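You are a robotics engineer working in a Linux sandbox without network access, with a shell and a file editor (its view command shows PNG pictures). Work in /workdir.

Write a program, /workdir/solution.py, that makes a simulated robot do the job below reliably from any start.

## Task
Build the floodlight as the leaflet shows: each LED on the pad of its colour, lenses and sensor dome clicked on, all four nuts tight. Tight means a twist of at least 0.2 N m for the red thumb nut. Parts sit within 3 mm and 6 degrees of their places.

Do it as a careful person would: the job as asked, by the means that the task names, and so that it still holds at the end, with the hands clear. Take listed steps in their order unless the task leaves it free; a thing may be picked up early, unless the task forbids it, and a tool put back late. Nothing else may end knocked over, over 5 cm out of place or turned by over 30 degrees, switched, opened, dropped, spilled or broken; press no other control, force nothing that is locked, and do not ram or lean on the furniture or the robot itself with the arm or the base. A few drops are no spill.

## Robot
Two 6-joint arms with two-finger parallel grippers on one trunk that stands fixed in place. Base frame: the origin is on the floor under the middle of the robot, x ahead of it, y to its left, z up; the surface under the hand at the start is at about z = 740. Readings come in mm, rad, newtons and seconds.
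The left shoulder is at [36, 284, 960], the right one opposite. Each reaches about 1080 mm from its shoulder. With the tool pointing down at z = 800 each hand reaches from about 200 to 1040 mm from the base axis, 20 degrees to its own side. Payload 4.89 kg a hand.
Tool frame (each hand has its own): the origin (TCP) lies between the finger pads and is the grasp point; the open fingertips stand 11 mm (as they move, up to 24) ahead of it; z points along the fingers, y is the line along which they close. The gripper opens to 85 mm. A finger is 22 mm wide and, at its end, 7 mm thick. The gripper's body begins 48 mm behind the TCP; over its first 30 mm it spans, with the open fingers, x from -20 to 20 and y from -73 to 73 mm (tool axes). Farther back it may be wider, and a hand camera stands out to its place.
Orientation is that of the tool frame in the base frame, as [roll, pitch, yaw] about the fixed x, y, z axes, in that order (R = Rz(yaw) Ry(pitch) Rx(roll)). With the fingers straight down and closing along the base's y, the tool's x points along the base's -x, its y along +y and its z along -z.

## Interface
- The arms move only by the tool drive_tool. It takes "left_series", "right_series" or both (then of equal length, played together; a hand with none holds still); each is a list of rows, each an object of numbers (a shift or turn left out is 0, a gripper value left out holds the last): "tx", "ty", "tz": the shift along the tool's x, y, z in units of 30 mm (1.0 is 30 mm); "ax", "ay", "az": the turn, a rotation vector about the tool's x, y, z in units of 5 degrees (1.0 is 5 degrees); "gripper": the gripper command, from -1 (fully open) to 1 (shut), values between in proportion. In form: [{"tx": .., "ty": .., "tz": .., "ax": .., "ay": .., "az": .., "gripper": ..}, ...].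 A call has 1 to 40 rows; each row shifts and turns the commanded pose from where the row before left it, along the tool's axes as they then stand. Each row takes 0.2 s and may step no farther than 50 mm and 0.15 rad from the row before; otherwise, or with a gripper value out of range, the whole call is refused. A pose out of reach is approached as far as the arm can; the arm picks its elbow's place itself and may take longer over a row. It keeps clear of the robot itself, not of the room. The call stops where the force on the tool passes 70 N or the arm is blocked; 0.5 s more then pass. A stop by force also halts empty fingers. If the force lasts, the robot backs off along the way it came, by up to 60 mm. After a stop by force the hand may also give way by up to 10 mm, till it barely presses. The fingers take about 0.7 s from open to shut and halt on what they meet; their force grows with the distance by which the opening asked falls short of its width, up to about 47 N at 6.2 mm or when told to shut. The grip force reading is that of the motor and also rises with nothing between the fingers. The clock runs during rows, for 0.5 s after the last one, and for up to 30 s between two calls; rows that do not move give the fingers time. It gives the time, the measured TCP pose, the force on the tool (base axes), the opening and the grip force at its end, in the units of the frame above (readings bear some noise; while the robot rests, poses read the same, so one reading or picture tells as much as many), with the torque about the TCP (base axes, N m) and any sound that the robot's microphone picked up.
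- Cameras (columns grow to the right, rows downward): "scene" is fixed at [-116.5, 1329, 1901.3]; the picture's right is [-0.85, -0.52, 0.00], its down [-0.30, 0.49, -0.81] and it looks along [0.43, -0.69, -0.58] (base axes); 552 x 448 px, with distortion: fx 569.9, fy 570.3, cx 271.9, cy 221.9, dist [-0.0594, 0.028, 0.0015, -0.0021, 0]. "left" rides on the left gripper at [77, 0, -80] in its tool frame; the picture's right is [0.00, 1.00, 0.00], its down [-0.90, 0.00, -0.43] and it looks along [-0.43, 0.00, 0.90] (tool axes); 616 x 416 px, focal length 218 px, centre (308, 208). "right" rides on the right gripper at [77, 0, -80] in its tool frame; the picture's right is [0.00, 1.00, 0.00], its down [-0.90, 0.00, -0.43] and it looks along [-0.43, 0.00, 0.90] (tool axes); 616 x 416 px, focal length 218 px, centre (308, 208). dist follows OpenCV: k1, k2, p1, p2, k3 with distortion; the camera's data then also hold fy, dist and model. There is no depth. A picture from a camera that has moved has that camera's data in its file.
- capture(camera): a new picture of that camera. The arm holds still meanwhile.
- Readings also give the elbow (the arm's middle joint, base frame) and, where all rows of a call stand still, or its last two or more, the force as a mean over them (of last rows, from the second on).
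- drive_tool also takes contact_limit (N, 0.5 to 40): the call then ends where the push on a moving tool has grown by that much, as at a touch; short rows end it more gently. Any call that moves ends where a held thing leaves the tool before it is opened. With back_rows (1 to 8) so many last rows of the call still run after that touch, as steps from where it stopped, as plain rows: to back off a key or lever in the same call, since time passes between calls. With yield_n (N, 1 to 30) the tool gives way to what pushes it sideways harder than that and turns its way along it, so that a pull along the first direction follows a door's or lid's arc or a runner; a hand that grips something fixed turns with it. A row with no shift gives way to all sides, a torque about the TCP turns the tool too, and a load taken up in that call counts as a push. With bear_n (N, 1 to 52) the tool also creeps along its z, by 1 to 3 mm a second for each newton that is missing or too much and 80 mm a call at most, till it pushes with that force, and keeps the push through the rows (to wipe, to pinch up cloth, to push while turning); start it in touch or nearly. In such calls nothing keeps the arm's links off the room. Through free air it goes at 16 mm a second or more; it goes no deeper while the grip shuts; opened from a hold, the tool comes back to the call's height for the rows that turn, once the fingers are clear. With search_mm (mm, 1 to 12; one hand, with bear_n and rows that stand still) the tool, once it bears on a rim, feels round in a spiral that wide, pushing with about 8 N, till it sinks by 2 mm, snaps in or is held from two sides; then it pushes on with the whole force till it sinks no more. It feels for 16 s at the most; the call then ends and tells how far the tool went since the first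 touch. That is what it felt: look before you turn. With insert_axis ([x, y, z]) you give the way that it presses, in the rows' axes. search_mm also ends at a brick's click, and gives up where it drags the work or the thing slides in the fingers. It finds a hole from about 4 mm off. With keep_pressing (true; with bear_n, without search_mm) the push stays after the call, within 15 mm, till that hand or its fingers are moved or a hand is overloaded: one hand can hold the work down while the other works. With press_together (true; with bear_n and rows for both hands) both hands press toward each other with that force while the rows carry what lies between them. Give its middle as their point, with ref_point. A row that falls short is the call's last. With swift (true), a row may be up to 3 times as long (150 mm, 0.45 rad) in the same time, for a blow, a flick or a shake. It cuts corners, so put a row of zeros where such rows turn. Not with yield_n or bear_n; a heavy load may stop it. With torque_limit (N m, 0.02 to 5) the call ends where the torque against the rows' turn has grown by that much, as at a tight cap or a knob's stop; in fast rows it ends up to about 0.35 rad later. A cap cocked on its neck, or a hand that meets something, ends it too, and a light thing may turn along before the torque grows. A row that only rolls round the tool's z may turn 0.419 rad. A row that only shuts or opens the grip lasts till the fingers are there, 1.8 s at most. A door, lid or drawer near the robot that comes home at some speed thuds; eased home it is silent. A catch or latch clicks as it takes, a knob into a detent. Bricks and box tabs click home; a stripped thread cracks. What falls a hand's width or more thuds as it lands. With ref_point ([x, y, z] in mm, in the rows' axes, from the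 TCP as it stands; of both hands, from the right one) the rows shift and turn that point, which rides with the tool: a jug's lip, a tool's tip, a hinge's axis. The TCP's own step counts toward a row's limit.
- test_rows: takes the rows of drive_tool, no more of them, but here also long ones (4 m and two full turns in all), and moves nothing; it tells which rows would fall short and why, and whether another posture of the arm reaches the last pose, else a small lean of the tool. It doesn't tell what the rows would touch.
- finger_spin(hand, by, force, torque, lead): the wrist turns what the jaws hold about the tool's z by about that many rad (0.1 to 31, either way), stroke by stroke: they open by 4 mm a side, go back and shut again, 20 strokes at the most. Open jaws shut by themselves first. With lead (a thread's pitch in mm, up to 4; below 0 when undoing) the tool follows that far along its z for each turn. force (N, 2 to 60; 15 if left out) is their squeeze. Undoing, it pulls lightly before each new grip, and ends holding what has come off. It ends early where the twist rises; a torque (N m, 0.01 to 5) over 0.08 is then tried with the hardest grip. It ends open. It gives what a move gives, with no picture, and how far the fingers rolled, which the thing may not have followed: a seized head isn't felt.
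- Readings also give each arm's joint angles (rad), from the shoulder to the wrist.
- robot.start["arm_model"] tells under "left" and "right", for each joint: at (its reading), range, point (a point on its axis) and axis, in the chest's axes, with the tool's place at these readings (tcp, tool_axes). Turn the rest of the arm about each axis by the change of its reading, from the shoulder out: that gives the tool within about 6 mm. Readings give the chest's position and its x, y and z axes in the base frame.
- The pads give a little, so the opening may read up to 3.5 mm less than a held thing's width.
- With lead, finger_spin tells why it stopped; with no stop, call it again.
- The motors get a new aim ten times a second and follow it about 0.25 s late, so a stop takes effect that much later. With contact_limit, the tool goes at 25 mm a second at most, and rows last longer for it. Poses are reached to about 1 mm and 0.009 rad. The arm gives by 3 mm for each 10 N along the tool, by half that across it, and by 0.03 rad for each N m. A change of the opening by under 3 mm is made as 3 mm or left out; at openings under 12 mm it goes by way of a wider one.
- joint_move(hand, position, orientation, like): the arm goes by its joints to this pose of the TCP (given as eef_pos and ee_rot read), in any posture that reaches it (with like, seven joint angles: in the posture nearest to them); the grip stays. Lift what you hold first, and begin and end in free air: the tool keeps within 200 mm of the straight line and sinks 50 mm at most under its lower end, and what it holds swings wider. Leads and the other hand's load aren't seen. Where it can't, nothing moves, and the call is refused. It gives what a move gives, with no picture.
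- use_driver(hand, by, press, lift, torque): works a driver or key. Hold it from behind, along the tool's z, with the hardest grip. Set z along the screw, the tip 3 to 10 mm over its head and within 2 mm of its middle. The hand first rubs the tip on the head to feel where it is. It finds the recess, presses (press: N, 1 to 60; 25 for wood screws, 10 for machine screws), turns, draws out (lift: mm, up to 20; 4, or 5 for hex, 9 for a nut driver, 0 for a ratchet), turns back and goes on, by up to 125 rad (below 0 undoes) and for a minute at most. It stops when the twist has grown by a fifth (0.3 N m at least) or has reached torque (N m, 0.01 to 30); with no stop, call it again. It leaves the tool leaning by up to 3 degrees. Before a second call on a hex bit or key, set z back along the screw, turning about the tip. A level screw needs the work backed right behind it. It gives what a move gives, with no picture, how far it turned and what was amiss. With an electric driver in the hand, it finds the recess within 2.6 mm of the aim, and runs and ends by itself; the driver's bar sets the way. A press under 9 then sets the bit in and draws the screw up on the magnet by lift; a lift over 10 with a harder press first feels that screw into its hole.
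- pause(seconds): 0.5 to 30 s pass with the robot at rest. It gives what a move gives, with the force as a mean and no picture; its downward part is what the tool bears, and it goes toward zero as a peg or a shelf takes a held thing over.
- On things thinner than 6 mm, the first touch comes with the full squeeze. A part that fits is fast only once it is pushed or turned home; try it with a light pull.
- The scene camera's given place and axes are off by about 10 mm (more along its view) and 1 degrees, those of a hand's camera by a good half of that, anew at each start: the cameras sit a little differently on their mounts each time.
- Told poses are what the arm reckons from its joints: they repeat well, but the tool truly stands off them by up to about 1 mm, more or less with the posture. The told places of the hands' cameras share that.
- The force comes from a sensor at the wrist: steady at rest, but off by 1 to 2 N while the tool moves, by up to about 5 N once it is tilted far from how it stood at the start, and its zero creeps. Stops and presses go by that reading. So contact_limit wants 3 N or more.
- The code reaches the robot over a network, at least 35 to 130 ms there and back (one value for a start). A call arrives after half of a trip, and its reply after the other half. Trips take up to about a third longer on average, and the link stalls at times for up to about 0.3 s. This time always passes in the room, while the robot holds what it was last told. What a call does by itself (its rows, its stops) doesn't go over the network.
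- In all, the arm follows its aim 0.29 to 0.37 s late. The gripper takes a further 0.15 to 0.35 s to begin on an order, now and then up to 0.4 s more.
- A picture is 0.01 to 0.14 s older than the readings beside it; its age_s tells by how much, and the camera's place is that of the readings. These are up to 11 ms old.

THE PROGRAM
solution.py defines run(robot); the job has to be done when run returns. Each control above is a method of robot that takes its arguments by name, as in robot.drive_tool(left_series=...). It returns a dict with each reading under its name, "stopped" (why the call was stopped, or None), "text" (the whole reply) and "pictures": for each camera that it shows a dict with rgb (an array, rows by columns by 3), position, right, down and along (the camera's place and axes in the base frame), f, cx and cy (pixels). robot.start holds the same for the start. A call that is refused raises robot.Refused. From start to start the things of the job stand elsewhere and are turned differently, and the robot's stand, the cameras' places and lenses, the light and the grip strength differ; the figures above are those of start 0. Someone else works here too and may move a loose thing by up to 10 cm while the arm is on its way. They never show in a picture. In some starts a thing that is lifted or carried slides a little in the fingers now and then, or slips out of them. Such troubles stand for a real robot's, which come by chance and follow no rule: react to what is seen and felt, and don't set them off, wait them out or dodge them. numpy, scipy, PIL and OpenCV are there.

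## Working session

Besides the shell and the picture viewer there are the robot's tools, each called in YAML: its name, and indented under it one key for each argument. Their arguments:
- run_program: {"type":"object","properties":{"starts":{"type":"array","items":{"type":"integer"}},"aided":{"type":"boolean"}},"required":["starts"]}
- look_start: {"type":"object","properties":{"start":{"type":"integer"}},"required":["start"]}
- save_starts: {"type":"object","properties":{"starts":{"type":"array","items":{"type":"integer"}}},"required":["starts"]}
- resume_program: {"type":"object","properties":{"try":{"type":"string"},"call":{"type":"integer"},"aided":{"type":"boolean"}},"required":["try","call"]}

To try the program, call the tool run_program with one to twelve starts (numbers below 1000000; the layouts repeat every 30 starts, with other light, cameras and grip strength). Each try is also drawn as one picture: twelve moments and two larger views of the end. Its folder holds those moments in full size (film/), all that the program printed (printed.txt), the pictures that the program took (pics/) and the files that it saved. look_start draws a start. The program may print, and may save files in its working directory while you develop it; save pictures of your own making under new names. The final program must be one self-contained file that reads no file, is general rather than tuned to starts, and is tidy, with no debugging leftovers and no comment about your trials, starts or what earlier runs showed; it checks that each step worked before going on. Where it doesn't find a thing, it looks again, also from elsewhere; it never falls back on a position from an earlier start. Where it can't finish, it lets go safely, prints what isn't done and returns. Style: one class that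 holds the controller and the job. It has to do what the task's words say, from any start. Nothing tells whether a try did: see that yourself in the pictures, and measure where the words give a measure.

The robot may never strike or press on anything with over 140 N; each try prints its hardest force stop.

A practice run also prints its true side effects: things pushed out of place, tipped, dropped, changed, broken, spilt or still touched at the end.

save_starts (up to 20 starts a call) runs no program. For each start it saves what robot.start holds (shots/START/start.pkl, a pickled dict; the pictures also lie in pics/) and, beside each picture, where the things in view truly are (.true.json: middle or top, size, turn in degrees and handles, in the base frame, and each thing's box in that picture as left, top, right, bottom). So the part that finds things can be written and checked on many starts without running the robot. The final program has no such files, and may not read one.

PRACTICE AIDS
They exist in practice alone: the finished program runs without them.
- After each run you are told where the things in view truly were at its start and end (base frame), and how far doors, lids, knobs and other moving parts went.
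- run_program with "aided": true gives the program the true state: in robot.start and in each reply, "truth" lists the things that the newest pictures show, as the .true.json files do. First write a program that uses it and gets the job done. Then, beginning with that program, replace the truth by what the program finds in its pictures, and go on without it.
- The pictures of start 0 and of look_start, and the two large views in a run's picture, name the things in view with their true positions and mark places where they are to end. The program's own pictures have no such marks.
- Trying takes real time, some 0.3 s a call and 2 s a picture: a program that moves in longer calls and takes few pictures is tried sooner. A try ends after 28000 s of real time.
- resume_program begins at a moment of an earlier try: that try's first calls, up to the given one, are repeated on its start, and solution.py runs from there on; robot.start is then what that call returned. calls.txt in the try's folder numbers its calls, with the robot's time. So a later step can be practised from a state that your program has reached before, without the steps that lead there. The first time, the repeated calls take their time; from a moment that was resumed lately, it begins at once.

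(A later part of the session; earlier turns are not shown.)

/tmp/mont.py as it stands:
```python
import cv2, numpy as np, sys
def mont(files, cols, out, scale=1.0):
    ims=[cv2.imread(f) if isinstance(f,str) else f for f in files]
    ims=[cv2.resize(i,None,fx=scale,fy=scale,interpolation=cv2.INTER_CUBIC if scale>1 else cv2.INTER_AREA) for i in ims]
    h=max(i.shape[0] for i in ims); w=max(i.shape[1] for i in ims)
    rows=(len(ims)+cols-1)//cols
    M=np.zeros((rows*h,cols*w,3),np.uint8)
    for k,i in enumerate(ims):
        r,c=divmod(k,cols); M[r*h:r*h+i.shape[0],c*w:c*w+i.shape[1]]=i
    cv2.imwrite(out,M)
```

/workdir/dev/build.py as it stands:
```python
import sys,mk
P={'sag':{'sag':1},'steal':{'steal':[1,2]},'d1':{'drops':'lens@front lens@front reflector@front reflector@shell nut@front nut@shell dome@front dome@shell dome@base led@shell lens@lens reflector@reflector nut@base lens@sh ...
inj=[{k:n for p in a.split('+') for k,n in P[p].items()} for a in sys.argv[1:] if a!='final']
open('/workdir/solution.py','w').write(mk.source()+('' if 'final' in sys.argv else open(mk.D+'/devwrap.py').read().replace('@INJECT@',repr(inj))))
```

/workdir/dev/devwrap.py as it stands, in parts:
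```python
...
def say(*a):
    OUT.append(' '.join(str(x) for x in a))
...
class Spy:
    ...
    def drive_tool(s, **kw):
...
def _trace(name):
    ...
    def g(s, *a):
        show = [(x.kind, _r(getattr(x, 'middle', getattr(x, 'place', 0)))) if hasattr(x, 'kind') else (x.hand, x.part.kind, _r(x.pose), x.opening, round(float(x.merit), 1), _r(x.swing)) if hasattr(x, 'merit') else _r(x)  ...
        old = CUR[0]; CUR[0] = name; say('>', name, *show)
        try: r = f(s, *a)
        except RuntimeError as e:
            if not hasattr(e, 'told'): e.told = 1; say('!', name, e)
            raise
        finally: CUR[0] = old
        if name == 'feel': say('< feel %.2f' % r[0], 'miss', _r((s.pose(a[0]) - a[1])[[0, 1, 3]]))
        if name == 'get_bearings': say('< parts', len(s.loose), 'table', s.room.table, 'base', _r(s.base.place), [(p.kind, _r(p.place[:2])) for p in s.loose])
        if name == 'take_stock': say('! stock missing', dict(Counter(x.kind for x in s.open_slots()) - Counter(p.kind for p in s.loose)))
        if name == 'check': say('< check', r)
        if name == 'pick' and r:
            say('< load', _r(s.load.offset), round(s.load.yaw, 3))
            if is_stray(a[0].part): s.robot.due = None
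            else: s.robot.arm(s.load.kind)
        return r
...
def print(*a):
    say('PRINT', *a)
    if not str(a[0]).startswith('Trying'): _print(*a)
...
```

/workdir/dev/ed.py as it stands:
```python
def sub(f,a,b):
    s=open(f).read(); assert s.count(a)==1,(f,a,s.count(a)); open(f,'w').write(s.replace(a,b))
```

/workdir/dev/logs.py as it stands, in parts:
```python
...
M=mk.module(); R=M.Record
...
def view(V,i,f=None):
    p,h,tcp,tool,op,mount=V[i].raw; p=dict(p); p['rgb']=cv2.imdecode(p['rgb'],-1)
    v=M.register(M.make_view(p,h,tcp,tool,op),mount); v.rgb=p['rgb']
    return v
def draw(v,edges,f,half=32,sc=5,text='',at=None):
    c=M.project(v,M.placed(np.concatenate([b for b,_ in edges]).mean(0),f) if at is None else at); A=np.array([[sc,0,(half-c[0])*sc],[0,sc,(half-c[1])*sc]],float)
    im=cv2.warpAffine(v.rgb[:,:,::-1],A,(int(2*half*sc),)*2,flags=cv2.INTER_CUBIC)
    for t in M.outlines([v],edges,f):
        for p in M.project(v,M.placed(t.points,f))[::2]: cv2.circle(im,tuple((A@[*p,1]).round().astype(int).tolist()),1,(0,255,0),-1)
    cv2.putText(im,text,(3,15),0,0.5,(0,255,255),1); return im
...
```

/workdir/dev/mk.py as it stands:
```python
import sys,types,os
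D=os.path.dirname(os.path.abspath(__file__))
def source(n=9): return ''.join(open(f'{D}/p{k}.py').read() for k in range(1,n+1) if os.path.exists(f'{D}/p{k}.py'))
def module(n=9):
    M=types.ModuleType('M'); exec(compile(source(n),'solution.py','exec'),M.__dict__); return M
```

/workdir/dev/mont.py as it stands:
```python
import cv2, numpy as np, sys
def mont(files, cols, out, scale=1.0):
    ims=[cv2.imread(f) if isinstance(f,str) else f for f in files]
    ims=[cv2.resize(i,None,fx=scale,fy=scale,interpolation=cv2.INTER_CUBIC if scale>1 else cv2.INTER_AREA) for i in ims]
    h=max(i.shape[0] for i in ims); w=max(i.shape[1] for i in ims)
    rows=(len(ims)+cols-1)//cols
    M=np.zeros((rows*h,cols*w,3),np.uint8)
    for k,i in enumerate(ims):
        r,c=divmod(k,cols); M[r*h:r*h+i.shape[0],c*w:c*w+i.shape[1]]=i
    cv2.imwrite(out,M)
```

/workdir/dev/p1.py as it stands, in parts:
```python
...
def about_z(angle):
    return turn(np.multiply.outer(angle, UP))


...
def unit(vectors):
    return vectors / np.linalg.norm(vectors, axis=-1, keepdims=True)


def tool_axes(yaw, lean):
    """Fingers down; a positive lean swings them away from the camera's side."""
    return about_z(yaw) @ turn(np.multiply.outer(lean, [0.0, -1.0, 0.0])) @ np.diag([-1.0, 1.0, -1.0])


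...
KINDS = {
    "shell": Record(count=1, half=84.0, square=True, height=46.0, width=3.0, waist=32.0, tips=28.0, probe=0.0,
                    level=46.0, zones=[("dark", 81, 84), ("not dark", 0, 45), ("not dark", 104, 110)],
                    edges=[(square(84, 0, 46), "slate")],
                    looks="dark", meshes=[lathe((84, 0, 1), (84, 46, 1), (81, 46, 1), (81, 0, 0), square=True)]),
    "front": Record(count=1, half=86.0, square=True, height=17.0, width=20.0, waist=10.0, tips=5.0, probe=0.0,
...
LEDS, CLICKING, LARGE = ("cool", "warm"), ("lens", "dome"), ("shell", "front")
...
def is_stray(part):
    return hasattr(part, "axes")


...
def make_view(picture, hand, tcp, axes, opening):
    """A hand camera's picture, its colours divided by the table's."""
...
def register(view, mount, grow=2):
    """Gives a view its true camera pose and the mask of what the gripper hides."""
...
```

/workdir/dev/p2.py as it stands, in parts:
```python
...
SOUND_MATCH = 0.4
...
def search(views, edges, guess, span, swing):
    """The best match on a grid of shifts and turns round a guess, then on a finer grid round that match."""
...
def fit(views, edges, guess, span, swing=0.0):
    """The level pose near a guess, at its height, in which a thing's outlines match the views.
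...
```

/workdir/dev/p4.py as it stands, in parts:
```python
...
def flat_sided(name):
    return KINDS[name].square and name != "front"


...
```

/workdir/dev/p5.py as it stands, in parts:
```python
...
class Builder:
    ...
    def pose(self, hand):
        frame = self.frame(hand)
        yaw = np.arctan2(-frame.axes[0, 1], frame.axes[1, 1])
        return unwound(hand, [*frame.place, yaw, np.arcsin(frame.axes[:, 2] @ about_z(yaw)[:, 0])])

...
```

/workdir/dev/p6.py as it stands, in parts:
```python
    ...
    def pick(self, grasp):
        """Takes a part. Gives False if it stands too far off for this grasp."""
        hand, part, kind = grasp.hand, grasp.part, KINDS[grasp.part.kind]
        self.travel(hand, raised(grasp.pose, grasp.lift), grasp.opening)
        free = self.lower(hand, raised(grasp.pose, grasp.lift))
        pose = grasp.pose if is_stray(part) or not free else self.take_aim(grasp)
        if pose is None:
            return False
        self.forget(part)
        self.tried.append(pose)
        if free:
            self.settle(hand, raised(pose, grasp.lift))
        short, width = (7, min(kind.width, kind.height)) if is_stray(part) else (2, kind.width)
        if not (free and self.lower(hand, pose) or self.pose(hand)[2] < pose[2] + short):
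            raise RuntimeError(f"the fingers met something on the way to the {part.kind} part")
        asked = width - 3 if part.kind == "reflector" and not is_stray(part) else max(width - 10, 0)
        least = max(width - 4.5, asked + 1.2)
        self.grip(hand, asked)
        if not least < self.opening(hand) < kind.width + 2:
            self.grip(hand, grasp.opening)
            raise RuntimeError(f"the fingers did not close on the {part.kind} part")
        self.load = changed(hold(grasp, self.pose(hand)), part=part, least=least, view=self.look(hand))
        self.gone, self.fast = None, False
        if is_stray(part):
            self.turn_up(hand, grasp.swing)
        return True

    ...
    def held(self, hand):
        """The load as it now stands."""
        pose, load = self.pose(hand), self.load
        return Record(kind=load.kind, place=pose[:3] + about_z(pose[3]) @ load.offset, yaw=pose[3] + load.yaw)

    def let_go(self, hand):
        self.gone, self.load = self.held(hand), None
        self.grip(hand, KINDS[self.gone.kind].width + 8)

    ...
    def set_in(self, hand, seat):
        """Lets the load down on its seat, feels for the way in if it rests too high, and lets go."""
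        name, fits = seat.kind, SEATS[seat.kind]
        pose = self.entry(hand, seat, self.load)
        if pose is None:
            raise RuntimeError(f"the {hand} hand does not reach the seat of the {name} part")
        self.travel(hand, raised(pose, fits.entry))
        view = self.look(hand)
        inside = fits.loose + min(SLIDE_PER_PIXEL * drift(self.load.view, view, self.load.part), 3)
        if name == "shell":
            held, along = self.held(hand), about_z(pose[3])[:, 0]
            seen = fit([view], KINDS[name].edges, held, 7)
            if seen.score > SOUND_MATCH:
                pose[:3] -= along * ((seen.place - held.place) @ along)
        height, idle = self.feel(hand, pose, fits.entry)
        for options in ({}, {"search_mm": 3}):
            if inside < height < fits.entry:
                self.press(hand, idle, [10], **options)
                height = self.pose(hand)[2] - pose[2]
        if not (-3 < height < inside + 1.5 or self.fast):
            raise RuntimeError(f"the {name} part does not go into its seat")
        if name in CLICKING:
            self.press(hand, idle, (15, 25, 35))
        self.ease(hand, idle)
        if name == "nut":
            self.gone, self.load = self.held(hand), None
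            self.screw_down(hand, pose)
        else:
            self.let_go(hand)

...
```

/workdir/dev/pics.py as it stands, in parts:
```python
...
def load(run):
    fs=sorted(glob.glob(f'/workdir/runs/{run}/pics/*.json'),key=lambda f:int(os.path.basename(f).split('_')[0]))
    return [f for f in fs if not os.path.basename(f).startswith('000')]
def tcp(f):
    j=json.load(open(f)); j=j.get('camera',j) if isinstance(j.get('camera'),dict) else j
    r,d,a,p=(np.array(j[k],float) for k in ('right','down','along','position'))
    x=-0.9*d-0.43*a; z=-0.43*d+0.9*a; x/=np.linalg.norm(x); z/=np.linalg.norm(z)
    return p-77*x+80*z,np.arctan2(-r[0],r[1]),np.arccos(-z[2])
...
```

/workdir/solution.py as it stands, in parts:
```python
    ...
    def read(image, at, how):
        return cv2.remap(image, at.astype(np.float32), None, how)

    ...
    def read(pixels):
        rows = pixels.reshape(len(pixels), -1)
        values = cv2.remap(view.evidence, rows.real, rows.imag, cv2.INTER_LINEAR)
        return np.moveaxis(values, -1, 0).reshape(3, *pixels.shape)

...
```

```bash
cd /workdir/dev && python - <<'E'
import pics,cv2,numpy as np
fs=pics.load('033_start229')
ims=[cv2.resize(cv2.imread(fs[i][:-4]+'png')[170:330,228:388],None,fx=2,fy=2,interpolation=cv2.INTER_CUBIC) for i in (78,79,83,84)]
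cv2.imwrite('m.png',np.hstack(ims))
E
cd ../runs; grep -h -B1 "^! .*slipped" 02[4-8]*/trace.txt 032*/trace.txt | grep "contact_limit" | sed 's/stopped in row/row/' | cut -c1-170 | head -24
```

```text
(no output)
```

View /workdir/dev/m.png

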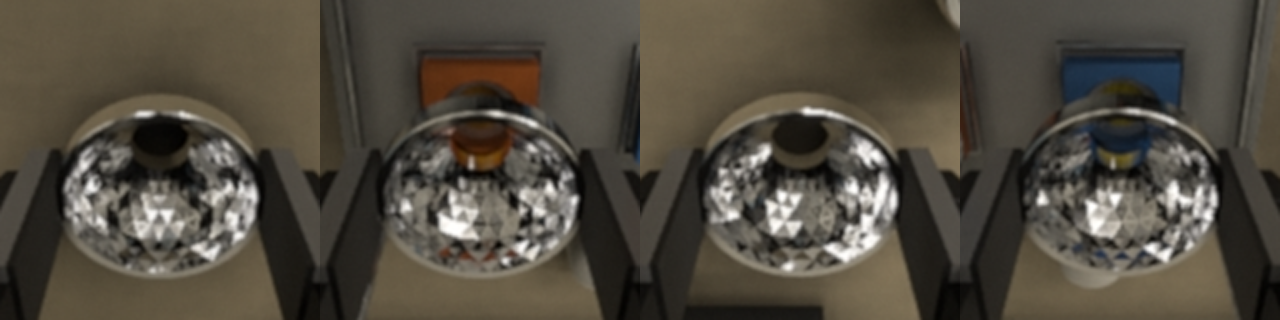

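```bash
cd /workdir && cmp solution.py dev/final_033.py && echo same; cd runs; python - <<'E'
import glob,re,collections
n=collections.Counter()
for f in sorted(glob.glob('0[23]*/trace.txt')):
    L=open(f).read().split('\n')
    for i,l in enumerate(L):
        if l.startswith('!') and 'slipped' in l and not any('INJECT' in m for m in L[i-5:i]):
            prev=[m for m in L[i-4:i] if ' drive_ ' in m]
            if len(prev)>=2:
                slow='contact_limit' in prev[-2] or 'bear_n' in prev[-2]; n[slow]+=1
                if slow: print(f[:12],l.split()[3],re.sub(r'stopped in |\(\w+ hand\)','',prev[-2].strip())[:150])
print(n)
E
```

```text
same
022_start99/ reflector 225 398s l drive_ 11 {'contact_limit': 4} [686.4, 51.4, 817.8] F [-0.3, -0.5, 0.5] w 48.1 row 11 : the force on the tool changed by as muc
028_start164 reflector 486 903s l drive_ 11 {'contact_limit': 4} [714.5, -20.9, 817.3] F [0.1, 1.3, 0.6] w 48.0 row 11 : the force on the tool changed by as muc
Counter({False: 33, True: 2})
```

```bash
cd /workdir/runs; for p in "022_start99 225" "028_start164 486"; do set -- $p; n=$(grep -n "^  $2 " $1/trace.txt | head -1 | cut -d: -f1); sed -n "$((n-11)),$((n+14))p" $1/trace.txt | grep -v "view\|PRINT" | sed 's/stopped in //; s/ (.* hand)//; s/the force on the tool changed.*/touch/' | cut -c1-135; echo; done; python - <<'E'
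import glob,re,collections,numpy as np
rows=[]
for f in sorted(glob.glob('0[23]*/trace.txt')):
    L=open(f).read().split('\n')
    for i,l in enumerate(L):
        if l.startswith('> set_in') and 'reflector' in l:
            ws=[];F=None
            for m in L[i+1:i+25]:
                k=re.search(r'F \[(.*?)\] w ([\d.]+)',m)
                if k: ws.append(float(k[2])); F=float(k[1].split(',')[2]); r=re.search(r'row (\d+)',m)
                if m.startswith('< feel'): rows.append((ws[0],ws[-1],F,float(m.split()[2]),int(r[1]) if r else 0)); break
                if m.startswith('!'): break
r=np.array(rows); print(len(r)); np.set_printoptions(suppress=True,precision=1)
print(np.percentile(r,[0,1,5,25,50,75,95,100],axis=0).T); print(np.sort(r[:,1]-r[:,0])[:12], collections.Counter(r[:,4]))
E
```

```text
< load [0.32, 0.0, -42.17] 0.0
> set_in left ('reflector', [686.94, 51.55, 775.61])
  219 390s l drive_ 15  [685.8, 51.6, 834.3] F [-0.3, -0.1, 0.0] w 48.3   
   drift 51 52 0.0
> feel left [686.62, 51.54, 817.77, 0.01, -0.0] 12.0
  221 391s l drive_ 1 {'contact_limit': 4} [687.3, 51.5, 830.1] F [-0.4, -0.6, 0.3] w 48.3   
  222 392s l drive_ 2  [687.3, 51.4, 829.9] F [0.0, -0.6, 0.4] w 48.3   
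  223 394s l drive_ 2  [686.2, 51.7, 829.8] F [-0.3, -0.5, 0.1] w 48.3   
  224 395s l drive_ 2  [686.3, 51.7, 829.6] F [-0.1, -0.5, 0.3] w 48.3   
  225 398s l drive_ 11 {'contact_limit': 4} [686.4, 51.4, 817.8] F [-0.3, -0.5, 0.5] w 48.1 row 11: touch
  226 399s l drive_ 1  [686.3, 51.4, 817.9] F [-0.6, -0.7, 0.3] w 58.0   
! feel the reflector part has slipped out of the fingers
  227 401s l drive_ 9  [685.6, 51.6, 912.0] F [-0.5, -0.6, -0.1] w 58.0   
> fill ('reflector', [36.0, 36.0])
> check ('reflector', [36.0, 36.0])
  228 403s l drive_ 1  [685.6, 51.6, 912.0] F [-0.4, -0.6, 0.0] w 0.0   
  229 405s l drive_ 5  [685.7, 51.5, 913.4] F [-0.5, -0.8, 0.0] w 0.0   
   fit 53 n 10 at [650.41, 15.6, 740.61] d [-0.18, -0.04] dyaw 0.20 sc 0.54
   fit 53 n 4 at [687.26, 51.51, 775.61] d [1.29, -0.51] dyaw -0.00 sc 0.76
  231 407s l drive_ 1  [685.7, 51.5, 913.4] F [-0.7, -0.8, -0.1] w 38.0   
  232 409s l drive_ 7  [687.0, 51.3, 911.2] F [-0.7, -0.3, 0.3] w 38.0   
> feel left [687.26, 51.51, 830.55, 0.01, 0.0] 4

  479 892s l drive_ 6 {'contact_limit': 4} [499.0, 320.2, 782.8] F [0.0, 0.7, 0.5] w 64.0   
  480 893s l drive_ 1  [499.0, 320.3, 782.9] F [0.1, 0.5, 0.3] w 48.4   
< load [-0.01, -0.0, -43.23] 0.0
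> set_in left ('reflector', [714.3, -21.06, 774.7])
  482 898s l drive_ 21  [715.0, -21.4, 835.5] F [0.4, 0.7, 0.3] w 48.4   
   drift 110 111 0.0
> feel left [714.31, -21.06, 817.93, -0.01, 0.0] 12.0
  484 899s l drive_ 2 {'contact_limit': 4} [713.8, -20.9, 830.0] F [0.5, 1.0, 0.4] w 48.4   
  485 900s l drive_ 2  [714.6, -21.0, 830.4] F [0.1, 0.6, 0.5] w 48.4   
  486 903s l drive_ 11 {'contact_limit': 4} [714.5, -20.9, 817.3] F [0.1, 1.3, 0.6] w 48.0 row 11: touch
  487 905s l drive_ 1  [714.4, -20.9, 817.4] F [0.1, 1.4, 0.7] w 57.6   
! feel the reflector part has slipped out of the fingers
  488 907s l drive_ 9  [714.3, -20.9, 911.7] F [0.1, 0.8, 0.3] w 57.6   
> check ('reflector', [-36.0, -36.0])
  489 909s l drive_ 1  [714.3, -20.9, 911.6] F [0.4, 0.5, 0.3] w 0.0   
  490 910s l drive_ 5  [714.3, -20.9, 911.6] F [0.4, 0.5, 0.2] w 0.0   
   fit 112 n 12 at [749.26, 14.01, 739.7] d [-0.95, -0.41] dyaw -0.57 sc 0.52
   fit 112 n 4 at [714.31, -21.55, 774.7] d [1.59, -0.11] dyaw 0.00 sc 0.77
  492 912s l drive_ 1  [714.3, -21.0, 911.6] F [0.2, 0.8, 0.6] w 38.0   
  493 914s l drive_ 7  [713.8, -22.2, 910.7] F [0.4, 0.7, 0.0] w 38.0   
> feel left [714.31, -21.55, 829.64, -0.02, 0.0] 4
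  494 918s l drive_ 16 {'contact_limit': 4} [713.9, -22.6, 834.0] F [0.7, 0.5, 0.6] w 38.0   

234
[[48.3 48.3 48.4 48.8 49.3 49.7 50.  50.2]
 [48.3 48.3 48.4 48.8 49.3 49.7 50.  50.2]
 [-1.2 -1.1 -0.3  0.4  0.9  1.2  1.8  2.3]
 [-4.8 -0.7 -0.3 -0.1  0.   0.3  4.9 11.3]
 [ 0.   3.   7.7 10.  11.  11.  11.  12. ]]
[-0.6 -0.3 -0.3  0.   0.   0.   0.   0.   0.   0.   0.   0. ] Counter({np.float64(11.0): 146, np.float64(10.0): 33, np.float64(8.0): 33, np.float64(9.0): 5, np.float64(7.0): 5, np.float64(12.0): 5, np.float64(4.0): 3, np.float64(3.0): 2, np.float64(0.0): 2})
```

```bash
cd /workdir/runs; python - <<'E'
import glob,re,collections,numpy as np
W=collections.defaultdict(list); per=[]; ev=[]
for f in sorted(glob.glob('0[23]*/trace.txt')):
    L=open(f).read().split('\n'); o=[]
    for i,l in enumerate(L):
        m=re.match(r"> pick \('(\w+)', '(\w+)', \[(.*?)\]",l)
        if not m: continue
        p=[float(x) for x in m[3].split(',')]; w=None; ok=None
        for j in range(i+1,min(i+25,len(L))):
            k=re.search(r'drive_ 1  .* w ([\d.]+)',L[j])
            if k and 'contact_limit' in L[j-1]: w=float(k[1])
            if L[j].startswith(('< load','!','> ')): ok=L[j].startswith('< load'); break
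        if w is not None and abs(p[4])<0.02 and (m[2]!='reflector' or 781<p[2]<786):
            W[m[2]].append(w)
            if m[2]=='reflector':
                o.append('%s%.1f%s'%(m[1][0],w,'' if ok else '!'))
                if ok and L[j+1].startswith('> set_in'):
                    for q in L[j+2:j+70]:
                        if 'INJECT' in q or 'left the tool' in q: break
                        if q.startswith('< check'): ev.append((w,q.endswith('True'))); break
    per.append((f[4:12],o))
for k,v in W.items(): print(k,len(v),np.percentile(v,[0,1,5,25,50,75,100]).round(1))
print(np.histogram(W['reflector'],np.arange(47.75,50.6,0.2))[0])
for f,o in per:
    if any(float(x[1:5])<48.45 for x in o): print(f,*o)
print([w for w,ok in ev if not ok],len(ev))
E
```

```text
lens 293 [11.2 48.1 49.1 49.3 49.6 50.  50.4]
warm 171 [25.9 32.9 35.9 36.  36.  36.  37.2]
cool 165 [35.8 35.9 35.9 36.  36.  36.  36.3]
reflector 288 [48.3 48.3 48.4 48.8 49.3 49.7 50.2]
shell 94 [2.6 2.7 2.7 2.7 2.8 2.9 3.3]
front 63 [19.5 19.5 19.5 19.6 19.8 20.  20.2]
nut 299 [25.1 25.1 25.2 25.2 25.6 25.9 34.8]
dome 127 [28.8 29.4 29.5 29.5 29.6 30.  30.1]
[ 0  0 10 25 12 52 17 35 13 54 10 51  9  0]
start63/ r48.4 l50.0 l50.0 l50.0 l49.6 l49.6
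start77/ r48.9 l48.4 l48.9 l48.9
start83/ r49.2 l48.4 l50.0 l49.2
start91/ l49.7 l48.4 l50.0 l49.7 r49.7 l49.1
start92/ l48.4 l48.4
start100 r50.0 l48.9 l50.0 l48.3
start102 l48.4 l49.6 l48.7 l49.9
start97/ r50.0 l50.0 l50.0 l50.0 l48.4
start99/ l49.6 l48.3 l48.3 l48.7
start105 l50.0 l48.8 l49.6 l48.4
start112 l48.9 r48.3 l49.5 l48.9
start114 r48.3 l48.3 l49.6 l49.6
start118 r48.3 l49.0 l50.2 r49.0 r48.6 l50.2
start120 l48.8 l49.2 l48.4 l49.6
start121 l50.0 l48.3 l50.0 l49.1
start122 l48.4 l49.6 l49.6 l48.4 r48.8
start149 l48.8 l49.2 r50.0 l50.0 r48.4 r50.0 l49.6
start202 l48.8 r48.4 l49.2 l48.8
start204 r48.3 l48.3 l49.7 l49.7
start206 l49.6 l49.6 l48.4 l49.3
start208 r48.4 l49.1 l49.9 l49.5
start164 l49.6 l50.0 r48.8 l48.4 l48.8 r49.2
start165 l50.0 l48.8 l50.0 l48.4
[] 197
```

```bash
cd /workdir/dev && python - <<'E'
import pics,numpy as np,os
for run in ('033_start224','033_start226'):
    fs=pics.load(run); P=[pics.tcp(f) for f in fs]
    L=[l.split() for l in open(f'/workdir/runs/{run}/calls.txt')]; caps=[i for i,l in enumerate(L) if l[3]=='capture']
    for i in range(1,len(fs)-1):
        if 889<P[i][0][2]<896.5 and 767<P[i-1][0][2]<772:
            print(run,i,P[i-1][0],'%.2f'%P[i-1][1],P[i][0],'%.2f'%P[i][1],' '.join(f"{float(L[k][1])-float(L[k-1][1]):.1f}" for k in range(caps[i]+1,min(caps[i+1],caps[i]+14))))
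E
```

```text
033_start224 117 [ 838.4 -234.5  770.1] -0.13 [751.3  14.9 893.7] -0.07 1.7 1.1 2.2 1.5 0.9 0.9 1.0 17.3 0.9 3.5 2.5 1.2 1.1
033_start224 148 [538.4  15.1 770.2] 0.53 [750.2  15.2 893.7] -0.33 1.9 2.0 1.5 0.9 0.9 0.9 17.1 1.2 0.9 3.3 2.6 1.1 1.1
033_start224 169 [505.2  13.8 770.2] 0.53 [749.9  14.4 893.7] -0.11 1.7 1.1 4.4 1.3 2.1 1.5 1.8
033_start226 122 [ 769.9 -255.5  769.6] 0.00 [700.2 -35.5 894. ] 0.05 2.0 2.3 1.6 1.0 0.9 1.0 17.4 1.0 3.7 2.0 1.2 2.4 1.5
033_start226 128 [449.  -31.4 769.5] 0.52 [699.8 -35.4 893.2] 0.14 2.0 1.3 4.2 1.4 2.2 1.6 2.0
```

```bash
cd /workdir/dev && python - <<'E'
import pics,cv2,numpy as np
rows=[]
for run,ids in (('033_start224',(115,116,117)),('033_start224',(146,147,148)),('033_start226',(120,121,122)),('033_start226',(126,127,128))):
    fs=pics.load(run); rows.append(np.hstack([cv2.imread(fs[i][:-4]+'png')[0:320,60:560] for i in ids]))
cv2.imwrite('m.png',np.vstack(rows))
E
```

```text
(no output)
```

View /workdir/dev/m.png

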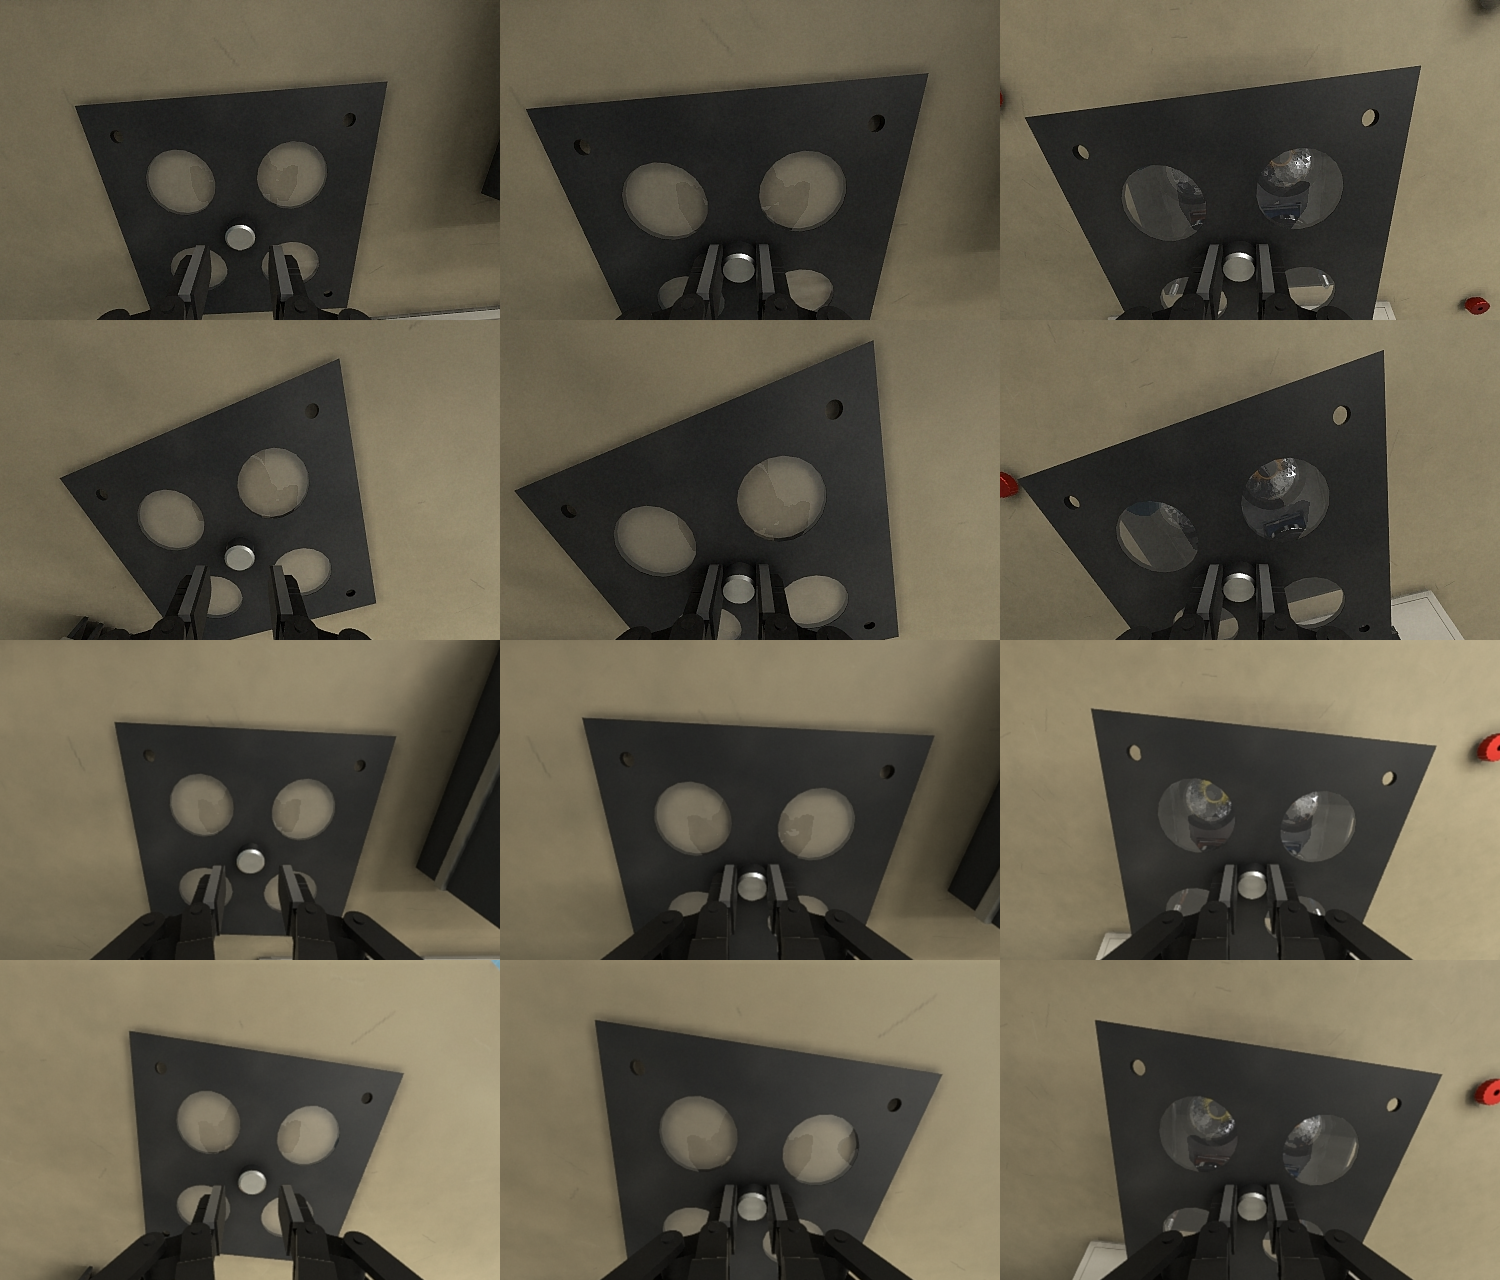

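```bash
cd /workdir/dev && export OMP_NUM_THREADS=1 OPENBLAS_NUM_THREADS=1 && cat > t_front.py <<'E'
import glob,re,sys,os,numpy as np,logs
from logs import M,R
for d in sorted(x for a in sys.argv[1:] for x in glob.glob(f'/workdir/runs/{a}*')):
    if not glob.glob(d+'/log*.pkl'): continue
    L=open(d+'/trace.txt').read().split('\n'); V=None
    for i,l in enumerate(L):
        if l.startswith('> set_in') and 'front' in l:
            dr=[m for m in L[i:i+5] if 'drift' in m]
            if not dr: continue
            a,b=map(int,dr[0].split()[1:3]); m=re.match(r'< load (\[.*\]) (\S+)',L[i-1]); off,ly=np.array(eval(m[1])),float(m[2])
            feel=next((q.split()[2] for q in L[i:i+16] if q.startswith('< feel')),'-')
            V=V or logs.read(os.path.basename(d))[0]; out=[]
            if b not in V: continue
            for k in (a,b):
              v=logs.view(V,k); yaw=np.arctan2(-v.tool[0,1],v.tool[1,1]); held=R(place=v.tcp+M.about_z(yaw)@off,yaw=yaw+ly)
              for E in (M.KINDS['front'].edges,M.KINDS['front'].edges[:1])[:1+(k==b)]:
                s=M.fit([v],E,held,7,0.15); e=(s.place-held.place)@M.about_z(yaw)
                out.append('%5.1f %5.1f %5.2f s%.2f'%(e[0],e[1],np.degrees(s.yaw-held.yaw),s.score))
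            print(d[-3:],feel.rjust(6),' |'.join(out),flush=True)
E
python t_front.py 027 028 032
```

```text
200   0.09  -0.2  -0.8 -0.06 s0.53 |  0.1  -1.1 -0.04 s0.50 |  0.1  -1.1 -0.00 s0.74
201  -0.30   0.1   0.3  0.06 s0.58 | -0.2  -0.0  0.05 s0.61 | -0.2   0.1  0.11 s0.79
202   0.01   0.1  -0.0  0.05 s0.60 |  0.5   0.7  0.10 s0.54 |  0.3  -0.3  0.09 s0.78
203  -0.21   0.2  -0.2  0.01 s0.48 |  0.2   0.1  0.04 s0.43 |  0.1   0.2  0.03 s0.76
204  -0.01   0.3  -1.0  0.03 s0.61 |  0.3  -0.8  0.09 s0.51 |  0.3  -0.8  0.06 s0.77
205  15.50  -0.0   0.6 -0.07 s0.57 |  0.6  -0.4 -0.17 s0.47 | -0.1   0.3 -0.12 s0.84
206   0.09  -0.0   0.0  0.01 s0.50 | -0.1  -0.9 -0.09 s0.41 | -0.1  -1.1 -0.10 s0.77
207  -0.28   0.1   0.2 -0.01 s0.66 | -0.1  -0.5 -0.09 s0.53 | -0.2   1.1 -0.06 s0.77
208  -0.01  -0.1  -0.1  0.08 s0.59 |  0.2   0.4 -0.00 s0.54 |  0.0   0.7 -0.02 s0.82
209   0.29   0.1  -0.3  0.02 s0.49 |  0.1  -1.2 -0.09 s0.50 |  0.0  -1.4 -0.09 s0.78
160  -0.12   0.0  -0.0 -0.01 s0.50 | -0.1  -0.1 -0.03 s0.59 | -0.2  -0.4  0.02 s0.77
161  -0.02  -0.2  -0.8 -0.00 s0.53 |  0.1  -0.8  0.01 s0.50 |  0.0  -0.9  0.04 s0.72
164  -0.03  -0.2  -0.3  0.05 s0.65 | -0.2  -0.6  0.06 s0.48 | -0.3  -0.8  0.03 s0.78
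165      -  -0.0   0.7 -0.02 s0.63 |  0.2   0.4 -0.06 s0.63 |  0.1   0.5 -0.10 s0.81
166      -   0.1   0.1 -0.03 s0.52 |  0.2  -0.6 -0.10 s0.52 |  0.3   1.3 -0.14 s0.75
215   0.19   0.3   0.4 -0.03 s0.57 |  0.3   0.6 -0.20 s0.57 |  0.2   0.7 -0.19 s0.84
216      -  -0.1   0.3 -0.07 s0.66 |  0.6   2.5 -0.04 s0.34 |  0.1  -2.0 -0.06 s0.75
218  14.99   0.1   0.1 -0.03 s0.56 |  0.1  -0.1 -0.08 s0.54 |  0.1  -0.1 -0.04 s0.75
218      -  -0.1   0.1 -0.07 s0.59 | -0.2  -0.6 -0.04 s0.56 | -0.2  -0.6  0.00 s0.74
218  12.79   0.1  -0.3 -0.07 s0.54 |  0.0  -0.4  0.01 s0.53 |  0.0   1.5  0.01 s0.73
```

```bash
cd /workdir/runs; for r in 032_start218 027_start205; do grep -n -A12 "^> sight .*front" $r/trace.txt | grep "fit\|sight" | cut -c1-120; grep -A9 "^> check ('front" $r/trace.txt | grep "fit" | tail -3| cut -c1-120; done; cd ../dev; export OMP_NUM_THREADS=1; python - <<'E'
import logs,cv2,numpy as np
from logs import M,R
V,F=logs.read('032_start218'); f=[f for f in F if f.idx==131][-1]; v=logs.view(V,131)
ims=[logs.draw(v,[e],f.res,16,9) for e in f.edges]
cv2.imwrite('m.png',np.hstack(ims))
E
```

```text
950:> sight right ('front', [0.0, 0.0])
953-   fit 131 n 4 at [750.29, -85.33, 740.01] d [0.22, -0.01] dyaw -0.77 sc 0.86
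954-   fit 131 n 4 at [750.3, -85.3, 740.0] d [0.01, 0.03] dyaw -0.00 sc 0.88
960-   fit 132 n 5 at [799.22, -283.59, 740.0] d [-0.3, 0.13] dyaw -0.01 sc 0.77
998:> sight right ('front', [0.0, 0.0])
1002-   fit 135 n 4 at [750.0, -85.39, 740.01] d [-0.29, -0.05] dyaw 0.04 sc 0.81
1003-   fit 135 n 4 at [750.02, -85.4, 740.0] d [0.02, -0.01] dyaw 0.00 sc 0.81
1009-   fit 136 n 5 at [759.85, -329.7, 740.0] d [-0.26, 0.3] dyaw -2.07 sc 0.76
1155:> sight right ('front', [0.0, 0.0])
1159-   fit 180 n 4 at [750.05, -85.18, 740.01] d [-3.14, 2.25] dyaw 2.35 sc 0.82
1160-   fit 180 n 4 at [750.05, -85.18, 740.0] d [-0.0, -0.01] dyaw -0.00 sc 0.82
1166-   fit 181 n 5 at [759.94, -390.11, 740.0] d [-0.39, -0.06] dyaw 0.03 sc 0.78
   fit 151 n 5 at [753.03, -86.41, 816.01] d [-0.16, 1.01] dyaw 1.34 sc 0.38
   fit 184 n 4 at [750.5, -87.11, 740.01] d [0.45, -1.93] dyaw 0.19 sc 0.91
   fit 184 n 5 at [750.86, -87.8, 816.01] d [0.37, -0.69] dyaw -0.22 sc 0.63
817:> sight right ('front', [0.0, 0.0])
820-   fit 97 n 4 at [800.27, -34.55, 740.16] d [0.41, -0.9] dyaw 0.07 sc 0.98
821-   fit 97 n 4 at [800.28, -34.55, 740.15] d [0.01, -0.0] dyaw -0.00 sc 0.98
827-   fit 98 n 5 at [843.57, -261.28, 740.15] d [-0.2, -0.1] dyaw 0.01 sc 0.69
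   fit 101 n 4 at [799.8, -33.99, 740.16] d [-0.47, 0.56] dyaw 0.07 sc 0.86
   fit 101 n 5 at [800.99, -33.71, 816.16] d [1.19, 0.28] dyaw 0.04 sc 0.73
```

View /workdir/dev/m.png

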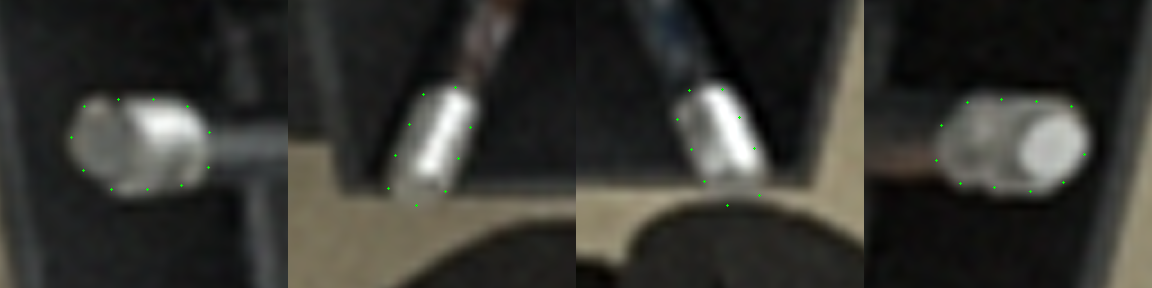

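```bash
cd /workdir/dev && export OMP_NUM_THREADS=1 OPENBLAS_NUM_THREADS=1 && python - <<'E'
from ed import sub
sub('p6.py','''        if name == "shell":
            held, along = self.held(hand), about_z(pose[3])[:, 0]
            seen = fit([view], KINDS[name].edges, held, 7)
            if seen.score > SOUND_MATCH:
                pose[:3] -= along * ((seen.place - held.place) @ along)
''','''        if name in LARGE:
            pose -= self.slide(hand, view)
''')
sub('p6.py','''    def let_go(self, hand):
''','''    def slide(self, hand, view):
        """How far a large load has shifted along the pads and turned between them, as a change of pose."""
        held, along = self.held(hand), about_z(self.pose(hand)[3])[:, 0]
        seen = fit([view], KINDS[held.kind].edges[:1], held, 7, 0.0 if flat_sided(held.kind) else 0.15)
        return np.r_[along * ((seen.place - held.place) @ along), seen.yaw - held.yaw, 0] * (seen.score > SOUND_MATCH)

    def let_go(self, hand):
''')
sub('p6.py','asked + 1.2','asked + 0.7')
E
cat > t_slide.py <<'E'
"""differential in-hand fit of the front on pictures of final-build runs"""
import pics,cv2,json,numpy as np,mk
M=mk.module(); R=M.Record
def view(f):
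    j=json.load(open(f)); j=j.get('camera',j) if isinstance(j.get('camera'),dict) else j
    p,yaw,_=pics.tcp(f); j['rgb']=cv2.imread(f[:-4]+'png')[:,:,::-1]
    r,d,a=(np.array(j[k],float) for k in ('right','down','along')); x=M.unit(-0.9*d-0.43*a); z=M.unit(-0.43*d+0.9*a)
    v=M.make_view(j,'right',p,np.c_[x,r,z],20)
    A=M.tool_axes(0.,0.)@np.c_[x,r,z].T       # put the tool upright at the origin
    v.told_place=A@(v.told_place-p); v.told_axes=A@v.told_axes; v.tcp=np.zeros(3); v.tool=M.tool_axes(0.,0.)
    return M.register(v,np.zeros(6)),yaw
for run,i in (('033_start224',117),('033_start224',148),('033_start224',169),('033_start226',122),('033_start226',128),('029_start215',119),('029_start215',128)):
    fs=pics.load(run); (a,_),(b,yaw)=view(fs[i-1]),view(fs[i]); held=R(place=np.array([0,0,-29.3]),yaw=-yaw)
    A,B=(M.fit([v],M.KINDS['front'].edges[:1],held,7,0.15) for v in (a,b))
    print(run,i,(B.place-A.place).round(1),'dyaw %.2f'%np.degrees(B.yaw-A.yaw),'%.2f %.2f'%(A.score,B.score))
E
python t_slide.py
```

```text
033_start224 117 [ 0.1 -0.6  0. ] dyaw 2.10 0.75 0.75
033_start224 148 [ 0.4 -0.5  0. ] dyaw -2.76 0.82 0.80
033_start224 169 [ 0.  -0.1  0. ] dyaw 0.06 0.77 0.75
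033_start226 122 [ 1.  14.5  0. ] dyaw -2.87 0.63 0.46
033_start226 128 [-0.  -0.8  0. ] dyaw -0.02 0.48 0.45
029_start215 119 [ 1.1 -2.6  0. ] dyaw -1.83 0.73 0.68
029_start215 128 [ 0.  -0.1  0. ] dyaw 0.01 0.67 0.67
```

```bash
cd /workdir && cat > solution.py <<'E'
def run(robot):
    def show(r):
        print(r["time_s"], r["left_eef_pos"], r["left_force"], r["left_grip_width"], r["left_grip_force"], str(r["stopped"])[:100])
    show(robot.start)
    for n in (5, 2, 1, 1, 1, 1):
        r = robot.drive_tool(left_series=[{"tz": 1.45 / 30}] * n, contact_limit=4)
        show(r)
        if r["stopped"]:
            break
E
```

```text
(no output)
```

resume_program:
  try: "033_start229"
  call: 347

```text
start 229: the program ran to its end; ended at 666 s after 6 calls; force stops 0; side effects: fl reflector2 is still touched; picture: runs/036_start229/film.png
truly, at the start (base frame, mm): warm flood led middle [491.0, -3.0, 746.0], turned 17.0 degrees; flood reflector middle [379.0, 203.0, 756.0], turned -117.0 degrees; cool flood led middle [533.0, 229.0, 746.0], turned 49.0 degrees; flood reflector middle [525.0, 370.0, 756.0], turned -94.0 degrees; warm flood led middle [327.0, -217.0, 746.0], turned 40.0 degrees; flood reflector middle [604.0, 254.0, 756.0], turned -102.0 degrees; cool flood led middle [512.0, -82.0, 746.0], turned 156.0 degrees; flood reflector middle [405.0, 82.0, 756.0], turned -24.0 degrees; floodlight shell middle [745.0, 245.0, 763.0], turned -90.0 degrees; floodlight front middle [730.0, -197.0, 748.0], turned -100.0 degrees; flood lens middle [364.0, -51.0, 745.0], turned 169.0 degrees; red thumb nut middle [765.0, 425.0, 747.0], turned 118.0 degrees; flood lens middle [555.0, -311.0, 745.0], turned 149.0 degrees; red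 thumb nut middle [517.0, 76.0, 747.0], turned -15.0 degrees; flood lens middle [535.0, -198.0, 745.0], turned 9.0 degrees; red thumb nut middle [470.0, -408.0, 747.0], turned -23.0 degrees
truly, at the end (base frame, mm): warm flood led middle [686.0, -21.0, 776.0], turned 0.0 degrees; flood reflector middle [379.0, 203.0, 756.0], turned -117.0 degrees; cool flood led middle [614.0, -21.0, 776.0], turned 90.0 degrees; flood reflector middle [525.0, 370.0, 756.0], turned -94.0 degrees; warm flood led middle [614.0, 51.0, 776.0], turned 90.0 degrees; flood reflector middle [686.0, 50.0, 791.0], turned -104.0 degrees; cool flood led middle [686.0, 50.0, 776.0], turned -180.0 degrees; flood reflector middle [685.0, -21.0, 791.0], turned 6.0 degrees; floodlight shell middle [745.0, 245.0, 763.0], turned -90.0 degrees; floodlight front middle [730.0, -197.0, 748.0], turned -100.0 degrees; flood lens middle [364.0, -51.0, 745.0], turned 169.0 degrees; red thumb nut middle [765.0, 425.0, 747.0], turned 118.0 degrees; flood lens middle [555.0, -311.0, 745.0], turned 149.0 degrees; red thumb nut middle [517.0, 76.0, 747.0], turned -15.0 degrees; flood lens middle [535.0, -198.0, 745.0], turned 9.0 degrees; red thumb nut middle [470.0, -408.0, 747.0], turned -23.0 degrees
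659.8 [685.6, 50.2, 831.1] [-0.4, 0.3, -0.2] 48.5 16.6 None
661.4 [685.4, 50.3, 823.8] [-0.1, 0.2, 0.0] 48.5 16.6 None
662.4 [685.3, 50.3, 821.0] [-0.2, 0.3, 0.4] 48.5 17.1 None
663.3 [685.2, 49.9, 820.0] [-0.6, 0.6, 0.2] 48.5 17.0 None
664.1 [685.3, 50.0, 818.7] [-0.3, 0.5, 2.3] 48.5 16.8 None
665.0 [685.3, 50.0, 818.6] [-0.8, 0.7, 4.8] 48.5 16.5 None
665.8 [685.4, 49.9, 818.6] [-1.6, 0.9, 6.6] 48.5 17.1 None
```

```bash
cd /workdir/dev && python - <<'E'
from ed import sub
sub('devwrap.py','''            if is_stray(a[0].part): s.robot.due = None
''','''            if 'turn' in s.robot.kinds and s.load.kind == 'front': s.load.yaw += s.robot.rng.choice([-0.055, 0.055]); say('   TURN', round(s.load.yaw, 3))
            if is_stray(a[0].part): s.robot.due = None
''')
sub('build.py',"P={'sag'","P={'turn':{'turn':1},'sag'")
E
python build.py turn; grep -c "def slide" ../solution.py
```

```text
1
```

run_program:
  starts: [168,169]
  aided: true

```text
start 168: the program ran to its end; ended at 2509 s after 962 calls; force stops 0; side effects: none; picture: runs/037_start168/film.png
truly, at the start (base frame, mm): warm flood led middle [562.0, 10.0, 746.0], turned -64.0 degrees; flood reflector middle [610.0, 184.0, 756.0], turned 5.0 degrees; cool flood led middle [719.0, 246.0, 746.0], turned 57.0 degrees; flood reflector middle [733.0, 331.0, 756.0], turned -127.0 degrees; warm flood led middle [695.0, -221.0, 746.0], turned 32.0 degrees; flood reflector middle [712.0, 144.0, 756.0], turned -77.0 degrees; cool flood led middle [631.0, -169.0, 746.0], turned -79.0 degrees; flood reflector middle [913.0, 345.0, 756.0], turned -54.0 degrees; floodlight shell middle [895.0, 195.0, 763.0], turned -90.0 degrees; floodlight front middle [883.0, -251.0, 748.0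], turned -89.0 degrees; flood lens middle [570.0, -357.0, 745.0], turned -151.0 degrees; red thumb nut middle [779.0, 258.0, 747.0], turned 7.0 degrees; flood lens middle [717.0, -494.0, 745.0], turned 99.0 degrees; red thumb nut middle [658.0, 59.0, 747.0], turned -176.0 degrees; flood lens middle [668.0, -385.0, 745.0], turned 156.0 degrees; red thumb nut middle [583.0, -249.0, 747.0], turned 130.0 degrees
truly, at the end (base frame, mm): warm flood led middle [764.0, 1.0, 776.0], turned 0.0 degrees; flood reflector middle [837.0, 2.0, 791.0], turned 12.0 degrees; cool flood led middle [764.0, -71.0, 776.0], turned 90.0 degrees; flood reflector middle [765.0, -71.0, 791.0], turned -133.0 degrees; flood reflector middle [836.0, -71.0, 791.0], turned -107.0 degrees; flood reflector middle [764.0, 1.0, 791.0], turned -60.0 degrees; floodlight shell middle [800.0, -35.0, 793.0], turned -90.0 degrees; floodlight front middle [800.0, -35.0, 824.0], turned -90.0 degrees; flood lens middle [837.0, 2.0, 810.0], turned -144.0 degrees; red thumb nut middle [868.0, 33.0, 827.0], turned -9.0 degrees; flood lens middle [764.0, 1.0, 810.0], turned 137.0 degrees; red thumb nut middle [868.0, -103.0, 827.0], turned 145.0 degrees; flood lens middle [836.0, -71.0, 810.0], turned 167.0 degrees; red thumb nut middle [732.0, -103.0, 827.0], turned 117.0 degrees; flood lens middle [765.0, -71.0, 810.0], turned 74.0 degrees; red thumb nut middle [732.0, 33.0, 827.0], turned 78.0 degrees
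The floodlight is built.
calls 962 sim 2509 s real 3091 s retries 5

start 169: the program ran to its end; ended at 1918 s after 716 calls; force stops 0; side effects: none; picture: runs/037_start169/film.png
truly, at the start (base frame, mm): warm flood led middle [491.0, -3.0, 746.0], turned 17.0 degrees; flood reflector middle [379.0, 203.0, 756.0], turned -117.0 degrees; cool flood led middle [533.0, 229.0, 746.0], turned 49.0 degrees; flood reflector middle [525.0, 370.0, 756.0], turned -94.0 degrees; warm flood led middle [327.0, -217.0, 746.0], turned 40.0 degrees; flood reflector middle [604.0, 254.0, 756.0], turned -102.0 degrees; cool flood led middle [512.0, -82.0, 746.0], turned 156.0 degrees; flood reflector middle [405.0, 82.0, 756.0], turned -24.0 degrees; floodlight shell middle [745.0, 245.0, 763.0], turned -90.0 degrees; floodlight front middle [730.0, -197.0, 748.0], turned -100.0 degrees; flood lens middle [364.0, -51.0, 745.0], turned 169.0 degrees; red thumb nut middle [765.0, 425.0, 747.0], turned 118.0 degrees; flood lens middle [555.0, -311.0, 745.0], turned 149.0 degrees; red thumb nut middle [517.0, 76.0, 747.0], turned -15.0 degrees; flood lens middle [535.0, -198.0, 745.0], turned 9.0 degrees; red thumb nut middle [470.0, -408.0, 747.0], turned -23.0 degrees
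truly, at the end (base frame, mm): flood reflector middle [614.0, -20.0, 791.0], turned -102.0 degrees; cool flood led middle [614.0, -21.0, 776.0], turned 90.0 degrees; flood reflector middle [613.0, 52.0, 791.0], turned -101.0 degrees; flood reflector middle [686.0, -20.0, 791.0], turned -103.0 degrees; flood reflector middle [686.0, 51.0, 791.0], turned 7.0 degrees; floodlight shell middle [649.0, 16.0, 793.0], turned -90.0 degrees; floodlight front middle [649.0, 15.0, 824.0], turned -90.0 degrees; flood lens middle [686.0, 51.0, 810.0], turned -146.0 degrees; red thumb nut middle [581.0, -53.0, 827.0], turned 82.0 degrees; flood lens middle [614.0, -20.0, 810.0], turned 149.0 degrees; red thumb nut middle [717.0, -52.0, 827.0], turned -6.0 degrees; flood lens middle [686.0, -20.0, 810.0], turned 2.0 degrees; red thumb nut middle [581.0, 83.0, 827.0], turned -29.0 degrees; flood lens middle [613.0, 52.0, 810.0], turned 156.0 degrees; red thumb nut middle [717.0, 84.0, 827.0], turned 15.0 degrees; sensor dome middle [649.0, 15.0, 832.0], turned 136.0 degrees
The floodlight is built.
calls 716 sim 1918 s real 2597 s retries 1
```

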